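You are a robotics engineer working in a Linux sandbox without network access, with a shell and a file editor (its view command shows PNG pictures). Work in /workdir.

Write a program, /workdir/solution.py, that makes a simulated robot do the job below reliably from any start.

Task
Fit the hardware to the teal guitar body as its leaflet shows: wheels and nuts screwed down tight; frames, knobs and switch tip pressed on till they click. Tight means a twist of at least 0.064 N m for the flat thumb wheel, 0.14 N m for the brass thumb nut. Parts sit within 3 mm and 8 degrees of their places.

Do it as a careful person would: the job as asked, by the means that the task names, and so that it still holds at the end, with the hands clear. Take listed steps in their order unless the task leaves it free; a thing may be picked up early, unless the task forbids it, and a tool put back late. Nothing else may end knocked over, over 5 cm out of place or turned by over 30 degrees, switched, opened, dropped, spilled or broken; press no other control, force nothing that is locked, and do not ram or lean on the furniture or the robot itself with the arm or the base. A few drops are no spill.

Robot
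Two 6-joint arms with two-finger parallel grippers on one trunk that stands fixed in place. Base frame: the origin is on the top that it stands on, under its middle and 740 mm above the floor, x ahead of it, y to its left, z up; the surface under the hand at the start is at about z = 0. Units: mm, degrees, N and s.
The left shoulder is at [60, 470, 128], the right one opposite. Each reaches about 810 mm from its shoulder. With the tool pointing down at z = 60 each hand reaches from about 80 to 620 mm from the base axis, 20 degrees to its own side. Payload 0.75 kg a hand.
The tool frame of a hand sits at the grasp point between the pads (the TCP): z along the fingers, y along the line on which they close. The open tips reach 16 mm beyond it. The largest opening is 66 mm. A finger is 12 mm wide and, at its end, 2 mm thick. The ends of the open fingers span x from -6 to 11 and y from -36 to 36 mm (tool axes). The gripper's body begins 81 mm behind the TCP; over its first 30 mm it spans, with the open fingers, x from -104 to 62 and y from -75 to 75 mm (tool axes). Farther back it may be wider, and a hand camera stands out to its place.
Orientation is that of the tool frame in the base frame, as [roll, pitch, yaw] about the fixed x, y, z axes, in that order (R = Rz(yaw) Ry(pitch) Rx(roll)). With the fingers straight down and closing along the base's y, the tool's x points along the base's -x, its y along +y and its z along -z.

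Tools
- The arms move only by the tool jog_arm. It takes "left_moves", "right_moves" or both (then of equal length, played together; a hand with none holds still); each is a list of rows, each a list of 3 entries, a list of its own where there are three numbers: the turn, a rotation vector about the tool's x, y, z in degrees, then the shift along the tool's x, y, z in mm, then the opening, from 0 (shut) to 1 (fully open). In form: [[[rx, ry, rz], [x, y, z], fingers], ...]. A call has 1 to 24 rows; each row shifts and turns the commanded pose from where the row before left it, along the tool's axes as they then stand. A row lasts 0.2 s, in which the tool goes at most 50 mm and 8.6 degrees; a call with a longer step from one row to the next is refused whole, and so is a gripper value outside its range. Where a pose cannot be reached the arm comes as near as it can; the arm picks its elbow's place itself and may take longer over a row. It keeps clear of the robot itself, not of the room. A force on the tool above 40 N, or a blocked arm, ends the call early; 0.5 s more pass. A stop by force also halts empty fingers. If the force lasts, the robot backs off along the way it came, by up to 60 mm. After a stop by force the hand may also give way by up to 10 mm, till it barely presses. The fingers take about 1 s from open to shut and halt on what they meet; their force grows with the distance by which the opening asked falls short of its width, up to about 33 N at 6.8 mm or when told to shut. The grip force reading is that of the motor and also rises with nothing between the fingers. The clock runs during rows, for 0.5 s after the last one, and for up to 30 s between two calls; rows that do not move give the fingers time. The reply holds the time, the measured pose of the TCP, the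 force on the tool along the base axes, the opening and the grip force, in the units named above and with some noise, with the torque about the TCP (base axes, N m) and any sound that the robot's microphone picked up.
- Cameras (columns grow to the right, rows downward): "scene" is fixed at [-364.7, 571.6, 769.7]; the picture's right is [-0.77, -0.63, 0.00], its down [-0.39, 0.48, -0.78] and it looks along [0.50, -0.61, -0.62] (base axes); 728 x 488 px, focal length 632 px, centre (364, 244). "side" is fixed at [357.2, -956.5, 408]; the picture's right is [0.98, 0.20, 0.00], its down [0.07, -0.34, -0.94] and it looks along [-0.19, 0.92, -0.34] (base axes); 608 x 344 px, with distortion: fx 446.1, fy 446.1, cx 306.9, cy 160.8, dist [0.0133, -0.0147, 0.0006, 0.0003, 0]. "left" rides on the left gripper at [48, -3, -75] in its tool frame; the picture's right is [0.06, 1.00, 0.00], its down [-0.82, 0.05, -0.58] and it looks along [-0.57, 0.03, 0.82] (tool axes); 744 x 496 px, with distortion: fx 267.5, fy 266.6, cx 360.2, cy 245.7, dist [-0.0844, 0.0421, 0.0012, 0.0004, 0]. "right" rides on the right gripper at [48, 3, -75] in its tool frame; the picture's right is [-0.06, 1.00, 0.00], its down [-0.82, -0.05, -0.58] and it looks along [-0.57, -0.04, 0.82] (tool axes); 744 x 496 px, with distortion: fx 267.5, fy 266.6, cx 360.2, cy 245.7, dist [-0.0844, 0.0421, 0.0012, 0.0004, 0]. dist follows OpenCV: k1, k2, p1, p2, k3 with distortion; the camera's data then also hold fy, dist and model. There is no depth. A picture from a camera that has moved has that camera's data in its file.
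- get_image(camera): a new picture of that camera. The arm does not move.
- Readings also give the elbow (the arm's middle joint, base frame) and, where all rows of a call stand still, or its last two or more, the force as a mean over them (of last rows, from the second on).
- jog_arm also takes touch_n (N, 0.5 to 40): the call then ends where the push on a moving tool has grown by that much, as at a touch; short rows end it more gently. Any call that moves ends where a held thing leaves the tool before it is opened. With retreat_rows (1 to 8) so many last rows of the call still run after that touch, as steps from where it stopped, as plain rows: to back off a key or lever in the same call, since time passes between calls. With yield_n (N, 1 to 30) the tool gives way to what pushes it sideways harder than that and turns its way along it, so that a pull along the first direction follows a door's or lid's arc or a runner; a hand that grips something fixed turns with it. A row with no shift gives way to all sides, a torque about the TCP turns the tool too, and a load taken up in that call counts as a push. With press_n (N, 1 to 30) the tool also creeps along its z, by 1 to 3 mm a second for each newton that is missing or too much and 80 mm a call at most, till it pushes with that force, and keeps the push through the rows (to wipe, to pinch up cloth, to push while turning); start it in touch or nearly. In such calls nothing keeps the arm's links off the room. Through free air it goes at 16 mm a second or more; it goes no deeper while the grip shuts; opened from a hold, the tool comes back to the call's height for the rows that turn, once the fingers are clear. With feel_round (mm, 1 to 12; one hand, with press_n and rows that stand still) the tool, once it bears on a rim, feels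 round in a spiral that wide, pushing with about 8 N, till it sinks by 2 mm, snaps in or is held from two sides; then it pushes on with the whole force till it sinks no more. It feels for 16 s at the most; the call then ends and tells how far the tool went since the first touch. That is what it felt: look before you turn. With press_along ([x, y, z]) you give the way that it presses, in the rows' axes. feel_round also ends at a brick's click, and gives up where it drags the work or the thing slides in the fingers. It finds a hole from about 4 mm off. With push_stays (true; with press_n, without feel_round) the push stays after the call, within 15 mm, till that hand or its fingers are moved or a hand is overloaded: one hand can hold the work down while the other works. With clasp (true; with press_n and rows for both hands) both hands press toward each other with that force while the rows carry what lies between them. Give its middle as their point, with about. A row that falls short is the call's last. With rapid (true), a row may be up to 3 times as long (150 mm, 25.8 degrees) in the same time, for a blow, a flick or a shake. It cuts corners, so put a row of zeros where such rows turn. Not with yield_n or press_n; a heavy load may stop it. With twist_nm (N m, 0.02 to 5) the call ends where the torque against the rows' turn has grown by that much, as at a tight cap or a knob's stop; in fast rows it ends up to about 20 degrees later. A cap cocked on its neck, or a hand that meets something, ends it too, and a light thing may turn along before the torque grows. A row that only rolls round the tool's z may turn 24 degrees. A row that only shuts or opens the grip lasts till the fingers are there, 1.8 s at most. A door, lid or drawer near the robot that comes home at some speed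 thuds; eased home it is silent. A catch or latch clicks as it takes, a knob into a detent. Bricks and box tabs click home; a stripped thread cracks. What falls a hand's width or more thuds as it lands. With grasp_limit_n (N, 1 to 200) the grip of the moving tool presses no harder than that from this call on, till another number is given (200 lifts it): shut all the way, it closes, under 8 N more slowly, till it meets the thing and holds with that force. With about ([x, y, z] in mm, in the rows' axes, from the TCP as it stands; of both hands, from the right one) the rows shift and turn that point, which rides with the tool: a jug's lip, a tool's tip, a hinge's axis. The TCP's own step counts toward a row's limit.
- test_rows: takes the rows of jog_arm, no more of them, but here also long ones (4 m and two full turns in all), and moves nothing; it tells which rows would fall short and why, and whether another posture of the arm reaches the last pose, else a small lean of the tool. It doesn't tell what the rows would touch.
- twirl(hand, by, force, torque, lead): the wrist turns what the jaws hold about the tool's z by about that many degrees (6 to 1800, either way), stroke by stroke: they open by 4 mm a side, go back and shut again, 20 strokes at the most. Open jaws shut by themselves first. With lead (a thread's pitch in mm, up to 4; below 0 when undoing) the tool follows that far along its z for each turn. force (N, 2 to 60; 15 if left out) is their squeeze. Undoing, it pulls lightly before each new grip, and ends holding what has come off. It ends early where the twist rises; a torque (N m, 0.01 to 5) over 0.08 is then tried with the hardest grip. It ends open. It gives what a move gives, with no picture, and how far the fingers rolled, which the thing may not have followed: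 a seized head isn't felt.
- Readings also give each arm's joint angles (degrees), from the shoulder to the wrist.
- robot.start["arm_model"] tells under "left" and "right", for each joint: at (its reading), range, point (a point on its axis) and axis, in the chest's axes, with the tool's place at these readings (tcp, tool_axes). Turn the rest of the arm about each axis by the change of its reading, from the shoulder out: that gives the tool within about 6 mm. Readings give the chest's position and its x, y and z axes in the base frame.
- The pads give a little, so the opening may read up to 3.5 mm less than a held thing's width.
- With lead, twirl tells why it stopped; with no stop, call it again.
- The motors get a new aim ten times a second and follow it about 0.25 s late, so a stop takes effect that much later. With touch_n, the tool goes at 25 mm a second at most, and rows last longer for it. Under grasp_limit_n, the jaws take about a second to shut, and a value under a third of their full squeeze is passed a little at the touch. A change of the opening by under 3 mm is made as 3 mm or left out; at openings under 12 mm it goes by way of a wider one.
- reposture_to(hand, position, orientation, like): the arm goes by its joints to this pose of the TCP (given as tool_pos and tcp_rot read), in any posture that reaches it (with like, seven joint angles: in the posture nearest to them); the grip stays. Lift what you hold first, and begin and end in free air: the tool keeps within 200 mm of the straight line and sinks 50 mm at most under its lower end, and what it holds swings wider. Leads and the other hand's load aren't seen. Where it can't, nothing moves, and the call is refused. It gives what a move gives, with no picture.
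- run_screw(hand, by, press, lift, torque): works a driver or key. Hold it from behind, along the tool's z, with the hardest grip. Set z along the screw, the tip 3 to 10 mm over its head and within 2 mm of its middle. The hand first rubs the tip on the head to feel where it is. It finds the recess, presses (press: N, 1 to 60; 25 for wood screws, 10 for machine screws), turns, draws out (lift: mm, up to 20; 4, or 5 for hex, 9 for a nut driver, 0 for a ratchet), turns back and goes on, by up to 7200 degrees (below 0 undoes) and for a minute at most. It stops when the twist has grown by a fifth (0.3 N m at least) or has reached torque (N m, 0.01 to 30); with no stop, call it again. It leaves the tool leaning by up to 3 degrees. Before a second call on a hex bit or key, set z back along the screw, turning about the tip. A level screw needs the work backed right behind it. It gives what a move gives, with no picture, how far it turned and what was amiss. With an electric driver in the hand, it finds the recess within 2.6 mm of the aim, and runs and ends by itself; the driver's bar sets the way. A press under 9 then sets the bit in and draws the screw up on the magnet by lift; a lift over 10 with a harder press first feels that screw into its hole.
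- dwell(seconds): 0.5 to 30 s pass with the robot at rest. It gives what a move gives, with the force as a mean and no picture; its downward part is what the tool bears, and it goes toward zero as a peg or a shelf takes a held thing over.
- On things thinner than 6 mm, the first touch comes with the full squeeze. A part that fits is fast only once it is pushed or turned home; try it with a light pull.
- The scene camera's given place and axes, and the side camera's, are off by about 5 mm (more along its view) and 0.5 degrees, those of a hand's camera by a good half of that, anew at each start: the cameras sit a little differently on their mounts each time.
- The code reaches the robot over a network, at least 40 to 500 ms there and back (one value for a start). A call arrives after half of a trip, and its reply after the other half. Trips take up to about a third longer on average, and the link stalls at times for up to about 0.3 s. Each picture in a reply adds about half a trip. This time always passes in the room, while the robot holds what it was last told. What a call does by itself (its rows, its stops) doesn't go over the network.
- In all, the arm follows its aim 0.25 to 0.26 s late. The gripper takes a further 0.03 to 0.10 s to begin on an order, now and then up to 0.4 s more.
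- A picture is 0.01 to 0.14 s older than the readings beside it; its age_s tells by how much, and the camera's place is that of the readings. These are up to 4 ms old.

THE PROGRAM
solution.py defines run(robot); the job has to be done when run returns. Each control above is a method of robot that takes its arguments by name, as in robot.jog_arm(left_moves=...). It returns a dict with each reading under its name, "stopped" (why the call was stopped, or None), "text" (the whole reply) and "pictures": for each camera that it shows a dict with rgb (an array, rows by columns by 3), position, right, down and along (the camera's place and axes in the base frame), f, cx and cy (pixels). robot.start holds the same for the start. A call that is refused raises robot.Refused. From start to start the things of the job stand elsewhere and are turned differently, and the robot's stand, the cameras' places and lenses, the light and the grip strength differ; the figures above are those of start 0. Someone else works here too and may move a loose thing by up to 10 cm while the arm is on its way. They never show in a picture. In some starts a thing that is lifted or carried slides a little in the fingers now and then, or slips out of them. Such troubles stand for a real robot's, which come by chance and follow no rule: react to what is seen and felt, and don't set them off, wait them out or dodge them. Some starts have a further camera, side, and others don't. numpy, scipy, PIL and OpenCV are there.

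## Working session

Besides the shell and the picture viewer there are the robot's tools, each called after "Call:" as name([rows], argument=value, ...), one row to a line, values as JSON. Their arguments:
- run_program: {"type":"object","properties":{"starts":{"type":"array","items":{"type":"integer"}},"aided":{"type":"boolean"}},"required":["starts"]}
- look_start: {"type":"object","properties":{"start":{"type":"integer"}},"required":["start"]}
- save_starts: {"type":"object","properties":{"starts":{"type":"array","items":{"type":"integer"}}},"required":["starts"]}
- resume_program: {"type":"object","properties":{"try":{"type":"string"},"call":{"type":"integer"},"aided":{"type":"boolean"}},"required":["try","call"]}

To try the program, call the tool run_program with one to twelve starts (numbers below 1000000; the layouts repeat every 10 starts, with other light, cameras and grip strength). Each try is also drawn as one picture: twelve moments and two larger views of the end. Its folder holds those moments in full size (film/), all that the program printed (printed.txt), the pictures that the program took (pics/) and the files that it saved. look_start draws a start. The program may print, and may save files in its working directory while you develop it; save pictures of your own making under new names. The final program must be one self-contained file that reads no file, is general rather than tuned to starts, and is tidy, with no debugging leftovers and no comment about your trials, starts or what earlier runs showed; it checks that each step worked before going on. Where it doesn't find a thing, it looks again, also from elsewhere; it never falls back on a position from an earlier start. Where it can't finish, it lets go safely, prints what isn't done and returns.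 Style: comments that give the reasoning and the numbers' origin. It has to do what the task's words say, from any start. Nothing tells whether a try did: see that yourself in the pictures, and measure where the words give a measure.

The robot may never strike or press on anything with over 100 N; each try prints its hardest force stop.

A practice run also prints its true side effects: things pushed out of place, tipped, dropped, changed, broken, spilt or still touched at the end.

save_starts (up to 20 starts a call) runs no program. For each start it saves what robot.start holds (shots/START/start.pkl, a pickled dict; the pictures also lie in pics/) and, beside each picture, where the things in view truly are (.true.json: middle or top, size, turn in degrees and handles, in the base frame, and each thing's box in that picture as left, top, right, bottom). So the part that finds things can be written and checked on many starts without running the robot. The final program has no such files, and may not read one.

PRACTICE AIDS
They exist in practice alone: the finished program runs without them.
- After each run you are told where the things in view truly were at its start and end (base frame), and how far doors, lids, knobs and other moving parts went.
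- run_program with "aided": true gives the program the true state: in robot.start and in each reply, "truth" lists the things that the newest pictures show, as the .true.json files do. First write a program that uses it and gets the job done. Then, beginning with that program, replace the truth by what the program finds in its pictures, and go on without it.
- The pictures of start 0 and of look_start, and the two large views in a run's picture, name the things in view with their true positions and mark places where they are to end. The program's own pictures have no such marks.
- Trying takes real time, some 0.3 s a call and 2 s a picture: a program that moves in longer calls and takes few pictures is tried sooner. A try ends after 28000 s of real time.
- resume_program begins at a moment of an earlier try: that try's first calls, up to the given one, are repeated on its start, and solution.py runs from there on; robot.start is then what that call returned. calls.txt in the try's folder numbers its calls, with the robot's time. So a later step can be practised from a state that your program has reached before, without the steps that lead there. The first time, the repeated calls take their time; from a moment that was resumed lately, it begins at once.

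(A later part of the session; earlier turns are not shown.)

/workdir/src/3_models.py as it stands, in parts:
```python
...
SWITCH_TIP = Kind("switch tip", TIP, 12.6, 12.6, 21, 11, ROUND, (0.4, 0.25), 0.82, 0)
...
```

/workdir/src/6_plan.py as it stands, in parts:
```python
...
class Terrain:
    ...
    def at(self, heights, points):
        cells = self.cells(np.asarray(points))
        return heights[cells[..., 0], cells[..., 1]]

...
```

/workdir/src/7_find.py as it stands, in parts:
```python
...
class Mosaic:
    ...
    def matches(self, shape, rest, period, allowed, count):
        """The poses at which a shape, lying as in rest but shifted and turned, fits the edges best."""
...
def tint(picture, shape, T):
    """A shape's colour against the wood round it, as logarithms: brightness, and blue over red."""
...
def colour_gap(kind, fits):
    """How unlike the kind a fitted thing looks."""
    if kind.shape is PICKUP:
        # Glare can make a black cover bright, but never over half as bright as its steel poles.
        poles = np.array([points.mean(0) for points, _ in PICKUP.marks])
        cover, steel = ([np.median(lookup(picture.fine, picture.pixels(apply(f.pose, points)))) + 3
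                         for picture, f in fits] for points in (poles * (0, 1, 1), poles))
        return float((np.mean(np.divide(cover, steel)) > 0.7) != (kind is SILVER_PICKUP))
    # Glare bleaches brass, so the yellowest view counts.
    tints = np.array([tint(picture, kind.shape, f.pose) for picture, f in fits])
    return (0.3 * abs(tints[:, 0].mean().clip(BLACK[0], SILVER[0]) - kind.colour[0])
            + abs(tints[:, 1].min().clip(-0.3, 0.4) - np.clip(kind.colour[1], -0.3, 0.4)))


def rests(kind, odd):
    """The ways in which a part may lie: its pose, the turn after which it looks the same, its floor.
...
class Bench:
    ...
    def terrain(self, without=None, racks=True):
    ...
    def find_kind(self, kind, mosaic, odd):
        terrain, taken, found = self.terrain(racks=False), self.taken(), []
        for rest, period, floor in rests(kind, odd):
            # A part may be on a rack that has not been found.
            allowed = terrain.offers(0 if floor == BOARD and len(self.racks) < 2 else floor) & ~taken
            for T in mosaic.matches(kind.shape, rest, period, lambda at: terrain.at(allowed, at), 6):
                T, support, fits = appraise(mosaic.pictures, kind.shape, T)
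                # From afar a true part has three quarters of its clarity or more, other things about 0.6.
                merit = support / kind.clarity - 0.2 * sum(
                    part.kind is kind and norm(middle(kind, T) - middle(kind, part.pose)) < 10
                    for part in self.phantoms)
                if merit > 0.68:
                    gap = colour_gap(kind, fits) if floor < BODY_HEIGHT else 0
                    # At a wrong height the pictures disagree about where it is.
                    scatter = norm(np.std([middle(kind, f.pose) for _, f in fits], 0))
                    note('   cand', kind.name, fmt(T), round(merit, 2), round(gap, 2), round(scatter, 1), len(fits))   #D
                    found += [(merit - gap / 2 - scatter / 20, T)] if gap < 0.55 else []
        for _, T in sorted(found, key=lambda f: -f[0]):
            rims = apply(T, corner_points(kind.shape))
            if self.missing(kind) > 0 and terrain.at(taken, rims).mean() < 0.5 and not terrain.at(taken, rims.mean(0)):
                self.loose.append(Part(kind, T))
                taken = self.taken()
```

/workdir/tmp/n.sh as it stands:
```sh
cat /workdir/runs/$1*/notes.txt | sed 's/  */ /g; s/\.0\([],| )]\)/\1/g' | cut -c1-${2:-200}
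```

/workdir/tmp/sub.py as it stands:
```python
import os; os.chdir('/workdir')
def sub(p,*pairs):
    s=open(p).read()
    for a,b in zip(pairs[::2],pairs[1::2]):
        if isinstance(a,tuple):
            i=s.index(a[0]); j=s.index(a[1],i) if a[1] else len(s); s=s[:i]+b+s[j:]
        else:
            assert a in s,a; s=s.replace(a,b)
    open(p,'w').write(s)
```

```bash
cd /workdir && cat > tmp/e1.py <<'E'
exec(open('tmp/sub.py').read())
sub('src/7_find.py',
"""    # Glare bleaches brass, so the yellowest view counts.
    tints = np.array([tint(picture, kind.shape, f.pose) for picture, f in fits])
""","""    tints = np.array([tint(picture, kind.shape, f.pose) for picture, f in fits])
    if kind is SWITCH_TIP:
        # Cream lies between the wood (0 to 0.06) and steel (over 0.4).
        return 3 * abs(np.median(tints[:, 1]) - kind.colour[1]) + (tints[:, 0].max() < 0.15)
    # Glare bleaches brass, so the yellowest view counts.
""",
"""            for T in mosaic.matches(kind.shape, rest, period, lambda at: terrain.at(allowed, at), 6):
""","""            count = 14 if kind is SWITCH_TIP and not odd else 6   # the tip has few edges to stand out by
            for T in mosaic.matches(kind.shape, rest, period, lambda at: terrain.at(allowed, at), count):
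""")
E
python3 tmp/e1.py && time python3 tmp/t5.py
```

```text
017_start0 35s card (523.2 42.8 0.0|0.0 0.0 1.9) missing []
    tip (208.6 -313.7 6.2|90.0 0.0 -120.9) 0.85 0.16 0.4; 0.71 0.11 1.0; racks (378.1 -363.1 0.0|0.0 0.0 86.0) (431.6 298.7 0.0|0.0 0.0 89.4) 0.87 4  0.88 4
018_start11 34s card (536.0 7.1 0.0|0.0 0.0 -0.6) missing []
    tip (585.8 -305.5 6.2|90.0 -0.0 -177.6) 0.97 0.28 0.5;  0.8 0.04 0.8; racks (384.6 -369.2 0.0|0.0 0.0 89.1) (450.3 309.1 0.0|0.0 0.0 90.8) 0.86 4  0.96 4
018_start2 35s card (515.6 -26.5 0.0|0.0 0.0 0.8) missing []
    tip (231.4 -273.3 6.3|90.0 0.0 60.4) 0.79 0.29 0.9; 0.77 0.15 1.3; racks (390.1 -366.1 0.0|0.0 0.0 90.1) (493.1 316.5 0.0|0.0 0.0 92.7) 0.85 4  0.88 4
018_start13 33s card (508.5 -62.3 0.0|0.0 0.0 0.6) missing []
    tip (318.7 -393.6 6.2|90.0 0.0 -165.1) 0.84 0.08 0.6; 0.78 0.05 0.4; racks (379.6 -369.2 0.0|0.0 0.0 90.1) (440.8 290.1 0.0|0.0 0.0 87.3) 0.92 4  0.71 4
018_start4 32s card (517.5 -16.6 0.0|0.0 0.0 2.1) missing []
    tip (362.0 -411.9 12.2|90.0 0.0 -33.9) 0.88 0.25 0.7; racks (405.4 -392.7 0.0|0.0 0.0 88.8) (509.5 325.7 0.0|0.0 0.0 64.3)) 0.9 4 ) 0.8 4
018_start15 37s card (525.7 57.7 0.0|0.0 0.0 -0.4) missing []
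    tip (81.8 -293.8 6.2|90.0 0.0 -57.9) 0.88 0.01 0.3; 0.73 0.01 0.9; 0.78 1.55 4.2;
    ?? thumb nut brass thumb nut [-0.99 -5.68  6.95] racks (386.4 -369.0 0.0|0.0 0.0 89.2) (437.7 288.7 0.0|0.0 0.0 91.7) 0.88 4 ) 0.9 4
018_start6 32s card (520.7 -35.8 0.0|0.0 0.0 -1.0) missing []
    tip (196.2 -290.1 6.2|90.0 -0.0 -103.0) 0.73 0.14 0.9; 0.78 0.71 2.5;  0.7 0.86 0.8; racks (390.6 -411.1 0.0|0.0 0.0 97.4) (399.5 288.4 0.0|0.0 0.0 64.0) 0.88 3  0.92 4
018_start17 32s card (527.2 -32.0 0.0|0.0 0.0 -1.8) missing []
    tip (156.1 -248.5 6.2|90.0 -0.0 -123.3) 0.88 0.06 1.2; 0.71 0.04 1.3; 0.83 1.56 2.4; 0.71 1.61 3.3; racks (419.8 -382.3 0.0|0.0 0.0 100.3) (454.2 332.7 0.0|0.0 0.0 84.8)) 0.9 4  0.83 4
018_start8 31s card (516.0 -25.4 0.0|0.0 0.0 -0.5) missing []
    tip (512.3 -281.8 6.3|90.0 -0.0 -150.4) 0.74 0.08 1.5; 0.75 0.23 0.9; 0.73 0.81 1.6; racks (353.8 -376.8 0.0|0.0 0.0 93.0) (488.5 321.5 0.0|0.0 0.0 116.7) 0.88 4  0.92 4
018_start19 32s card (524.8 -28.1 0.0|0.0 0.0 2.2) missing []
    tip (97.8 -368.6 6.2|90.0 0.0 91.3)  0.84 0.3 0.6; 0.71 0.75 1.9; racks (345.8 -394.5 0.0|0.0 0.0 86.4) (526.0 312.7 0.0|0.0 0.0 69.1) 0.93 4  0.88 4
real	3m20.710s
user	5m44.949s
sys	0m1.208s
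```

View /workdir/tmp/a.png

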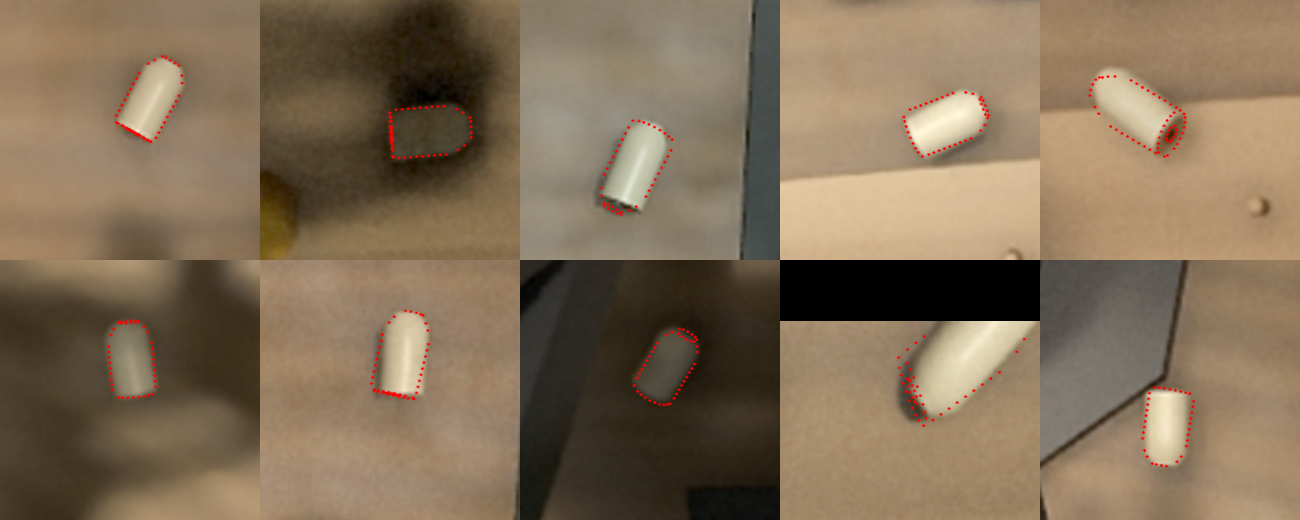

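```bash
cd /workdir && for r in 020_start2 020_start4 020_start0; do tmp/n.sh $r 170 | grep -E "inspect" ; done | cut -c1-150; tmp/n.sh 020_start2 150 | sed -n 14,75p
```

```text
[157] inspect (0.49 -1.98 -2.30|-2.10 0.39 0.28) 0.96 272 T[340, 29] yaw -90 tilt 0 z [24, 58]
[188] inspect (0.54 -0.28 -0.43|-2.05 -0.54 0.47) 0.85 272 T[339, -58] yaw -90 tilt 0 z [24, 58]
[219] inspect (-0.35 0.23 0.09|-0.07 -0.17 0.30) 0.92 159 T[340, 28] yaw -90 tilt 0 z [42, 51]
[250] inspect (-0.00 -0.29 -0.20|-0.83 0.08 -0.80) 1 129 T[340, -58] yaw 88 tilt 0 z [42, 51]
[321] inspect (-0.13 0.16 0.58|-0.38 -0.03 -0.00) 0.87 69 T[303, -104] yaw -54 tilt 0 z [46, 52]
[395] inspect (-0.13 0.05 0.59|-0.15 0.72 -0.00) 0.8 70 T[377, -104] yaw -65 tilt 0 z [46, 52]
[422] inspect (-0.17 0.26 1.09|2.12 -0.27 -0.25) 0.86 154 T[340, -152] yaw -90 tilt 0 z [45, 57]
[451] inspect (-0.10 0.54 -2.05|-0.52 0.13 -0.10) 0.85 128 T[339, -104] yaw -89 tilt 0 z [52, 66]
[553] inspect (-0.21 -0.29 0.60|0.44 -0.46 -0.00) 0.96 57 T[298, -153] yaw -92 tilt 0 z [57, 69]
[673] inspect (0.14 -0.11 0.68|-0.19 -0.19 0.00) 0.91 57 T[379, -154] yaw 50 tilt 0 z [57, 69]
[700] inspect (-1.43 0.50 1.46|-1.15 -0.85 -0.00) 0.77 73 T[429, 96] yaw -66 tilt 0 z [42, 45]
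[727] inspect (0.56 0.28 0.34|0.30 -0.32 -0.15) 0.96 154 T[264, 41] yaw -91 tilt 0 z [49, 52]
[787] inspect (0.20 1.02 -0.74|0.74 -1.45 -0.00) 0.93 43 
[820] inspect (-0.04 0.14 -0.93|-1.09 0.06 -0.00) 0.73 118 T[231, -144] yaw -174 tilt 0 z [44, 60]
[849] inspect (-0.48 -0.21 0.05|0.57 -0.35 0.00) 0.84 110 T[255, -189] yaw 167 tilt 0 z [44, 60]
[879] inspect (0.06 -0.19 1.77|0.14 -0.16 0.00) 0.86 118 T[249, -49] yaw -159 tilt 0 z [44, 60]
[907] inspect (-0.21 -0.31 1.58|0.59 0.63 0.00) 0.89 115 T[228, -95] yaw -65 tilt 0 z [44, 60]
[157] inspect (0.64 -0.50 0.24|-1.69 -0.32 0.01) 0.9 272 T[340, 29] yaw -90 tilt 0 z [24, 58]
[191] inspect (0.20 -0.24 -0.37|-1.38 0.01 0.88) 0.89 272 T[340, -58] yaw 91 tilt 0 z [24, 58]
[227] inspect (-0.41 -0.09 -0.24|-1.06 0.24 -0.08) 0.85 169 T[340, 28] yaw 90 tilt 0 z [42, 51]
[433] inspect (-0.09 0.14 0.85|-0.63 0.32 -0.00) 0.68 69 T[303, -104] yaw -52 tilt 0 z [46, 52]
[515] inspect (-0.04 0.17 1.27|-0.88 0.22 -0.00) 0.75 69 T[377, -104] yaw -67 tilt 0 z [46, 52]
[544] inspect (-0.08 0.79 1.16|1.68 0.43 0.38) 0.85 146 T[340, -152] yaw 91 tilt 0 z [45, 57]
[572] inspect (-0.47 -0.31 -2.33|-1.04 -0.02 -0.29) 0.82 127 T[340, -105] yaw -90 tilt 0 z [52, 66]
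[692] inspect (-0.00 -0.21 0.93|0.87 -0.67 -0.00) 0.98 56 T[298, -152] yaw 105 tilt 0 z [57, 69]
[777] inspect (0.07 -0.32 1.05|-0.18 0.36 0.00) 0.7 73 T[430, 97] yaw -85 tilt 0 z [42, 45]
[807] inspect (-0.04 0.35 -0.51|-0.13 -0.65 -0.56) 0.95 154 T[264, 42] yaw -91 tilt 0 z [49, 52]
[847] inspect (0.04 0.03 -1.13|-1.56 -0.26 0.00) 0.65 117 T[232, -143] yaw 71 tilt 0 z [44, 60]
[877] inspect (0.20 0.20 0.04|-0.00 -0.79 -0.00) 0.68 110 T[256, -188] yaw 38 tilt 0 z [44, 60]
[908] inspect (0.03 0.29 1.19|0.11 0.05 -0.00) 0.85 109 T[249, -48] yaw 164 tilt 0 z [44, 60]
[939] inspect (-0.35 0.47 -0.55|-0.63 -0.52 0.00) 0.95 92 T[229, -94] yaw -56 tilt 0 z [44, 60]
[154] inspect (0.09 2.21 -1.36|3.00 0.05 1.01) 0.84 272 T[340, 28] yaw -89 tilt 0 z [24, 58]
[189] inspect (0.40 0.01 -0.54|-1.52 0.40 0.20) 0.95 272 T[339, -57] yaw 90 tilt 0 z [24, 58]
[220] inspect (-0.12 -0.61 -0.21|-0.47 0.01 -0.24) 0.94 159 T[340, 28] yaw -89 tilt 0 z [42, 51]
[125] cand pickguard (493 355.8 14.3|0.2 -0.4 2.9) 1 0 4
[125] cand tailpiece (250.3 -330.9 -0|0.2 -0.1 94.6) 0.93 0.05 4
[125] cand silver pickup (120.4 265.7 -0.9|0.2 -0.1 83.3) 0.76 0 4
[125] cand silver pickup (391.2 263.4 -0.6|0.1 -0.1 2.3) 0.95 1 4
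[125] cand black pickup (391.2 263.4 -0.6|0.1 -0.1 2.3) 0.95 0 4
[125] cand pickup frame (109.7 -4.9 -0.7|0.1 -0.1 67.6) 0.93 0.04 4
[125] cand pickup frame (277.4 235.7 -0.1|-0.2 -0.1 113.2) 0.81 0.07 4
[125] cand pickup frame (268.9 232.1 -0.2|0 -0 113.2) 0.65 0.06 4
[125] cand pickup frame (101.1 -1.8 -0.7|0.2 -0.1 67.7) 0.57 0.04 4
[125] cand pickup frame (285.9 239.4 -0|-0.2 -0.1 113.2) 0.64 0.04 4
[125] cand pickup frame (118.1 -8.5 -0.6|-0.1 -0.1 67.6) 0.71 0.07 4
[125] cand bridge (72.7 -318.8 -0.7|-0.1 -0 109.5) 0.91 0.07 4
[125] cand bridge (103.7 -20.5 -0.4|-0.1 -0.5 67.5) 0.51 0.51 3
[125] cand switch ring (496.7 251.2 14|-0 -0 -0) 0.88 0 4
[125] cand black knob (183.3 -383.8 5.8|-0.1 -0 0) 0.74 0.09 4
[125] cand black knob (543.4 -348.3 5.8|-0 -0.1 0) 0.72 0 4
[125] cand black knob (518.1 -451.2 5.4|0 -0 0) 0.59 0.89 4
[125] cand black knob (136.1 -186.7 5.7|-0 -0.1 0) 0.63 0.9 4
[125] cand black knob (184 -385 0.2|-0.1 -0 -0) 0.87 0.09 4
[125] cand black knob (545.9 -348.8 0.2|-0 -0.1 -0) 0.84 0.01 4
[125] cand black knob (136.4 -189.2 0.1|-0 -0 0) 0.81 0.91 4
[125] cand black knob (521.7 -454.7 0.2|-0.2 -0 0) 0.86 0.88 4
[125] cand gold knob (518.1 -451.2 5.4|0 -0 0) 0.59 0.05 4
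[125] cand gold knob (136.1 -186.7 5.7|-0 -0.1 0) 0.63 0.04 4
[125] cand gold knob (136.4 -189.2 0.1|-0 -0 0) 0.81 0.03 4
[125] cand gold knob (521.7 -454.7 0.2|-0.2 -0 0) 0.86 0.06 4
[125] cand thumb wheel (365.5 -306.1 12.1|0 -0 0) 0.91 0.04 4
[125] cand thumb wheel (420.4 -305.8 12|0.1 0 0) 0.93 0.02 4
[125] cand thumb wheel (179.5 -266.7 11.9|-0 0 -0) 0.79 0.7 4
[125] cand thumb wheel (326.2 -373.1 12|0 0.1 0) 0.51 0.83 4
[125] cand thumb wheel (181.4 -263.2 0.2|0.1 -0 -0) 0.75 0.7 4
[125] cand thumb wheel (329.4 -375.2 0.2|-0.1 -0 0) 0.88 0.74 4
[125] cand thumb wheel (423.4 -304.8 0.2|0 -0 -0) 0.72 0.19 4
[125] cand thumb wheel (368.5 -305 0.2|0 -0.1 -0) 0.67 0.28 4
[125] cand thumb nut (179.7 -266.6 5.9|-0 -0 -0) 0.93 0.09 4
[125] cand thumb nut (326.5 -373.2 5.9|-0 -0 0) 0.59 0.06 4
[125] cand thumb nut (180.9 -265 0.1|-0 -0 0) 0.94 0.09 4
[125] cand thumb nut (329 -374.1 -0|-0 0 -0) 0.93 0.03 4
[125] cand switch tip (248.2 -283.7 12.3|90 0 -108.5) 0.6 0.16 4
[125] cand switch tip (247.6 -285 12.3|90 0 -119) 0.6 0.14 4
[125] cand switch tip (227.7 -277 12.2|90 -0 74.2) 0.57 0.11 4
[125] cand switch tip (440.2 -288 6.2|89.9 -0 -90.3) 0.55 0.33 4
[125] cand switch tip (229.3 -277.4 6.2|90 0 87.7) 0.54 0.13 4
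[125] cand switch tip (230.9 -271.8 6.4|90 -0 59.9) 0.56 0.12 4
[125] cand switch tip (229 -275.8 6.3|90 -0 74.2) 0.62 0.1 4
[125] cand switch tip (229.1 -277.4 6.3|90 0 87.7) 0.53 0.12 4
[125] missing []
[125] ===== 0 silver pickup 0
[126] plan silver pickup left 0.2 (120.4 265.7 -0.9|0.2 -0.1 83.3) tool (124.5 265.1 38|0.1 5.2 -6.7) True
[129] spot (-0.08 0.94 -0.49|0.28 0.05 0.31) z -1.5 0.73 272
[131] spot (-0.34 0.19 -0.05|0.50 0.02 -0.20) z -1.9 0.79 291
[134] at grip [-0.41 0.36 0.23]
[135] shut 37.4 [0.07 0.24 0.03]
[138] in hand (-0.52 0.07 -0.37|0.01 -0.95 -0.10) 0.85 272 w 37.4
[138] body (-0.70 0.06 -0.37|0.00 0.02 0.01) 0.94 259
[140] in hand (-0.51 0.05 -0.40|0.00 -0.91 -0.11) 0.84 544 w 37.4
[140] body (0.19 -0.01 -0.07|0.00 0.02 -0.02) 0.98 218
[142] in hand (-0.52 0.03 -0.38|0.04 -0.93 -0.13) 0.83 816 w 37.4
[142] body (0.02 0.29 0.17|0.03 -0.06 0.05) 0.97 148
[146] hover [ 0.53 1.07 -0.38]
[147] lower 7 [ 0.64 1.04 -6.19] [ 0.5 -0.5 0.9]
[148] lower 7 [ -0.17 -0.04 -11.2 ] [ 2.4 -1.6 1.5]
```

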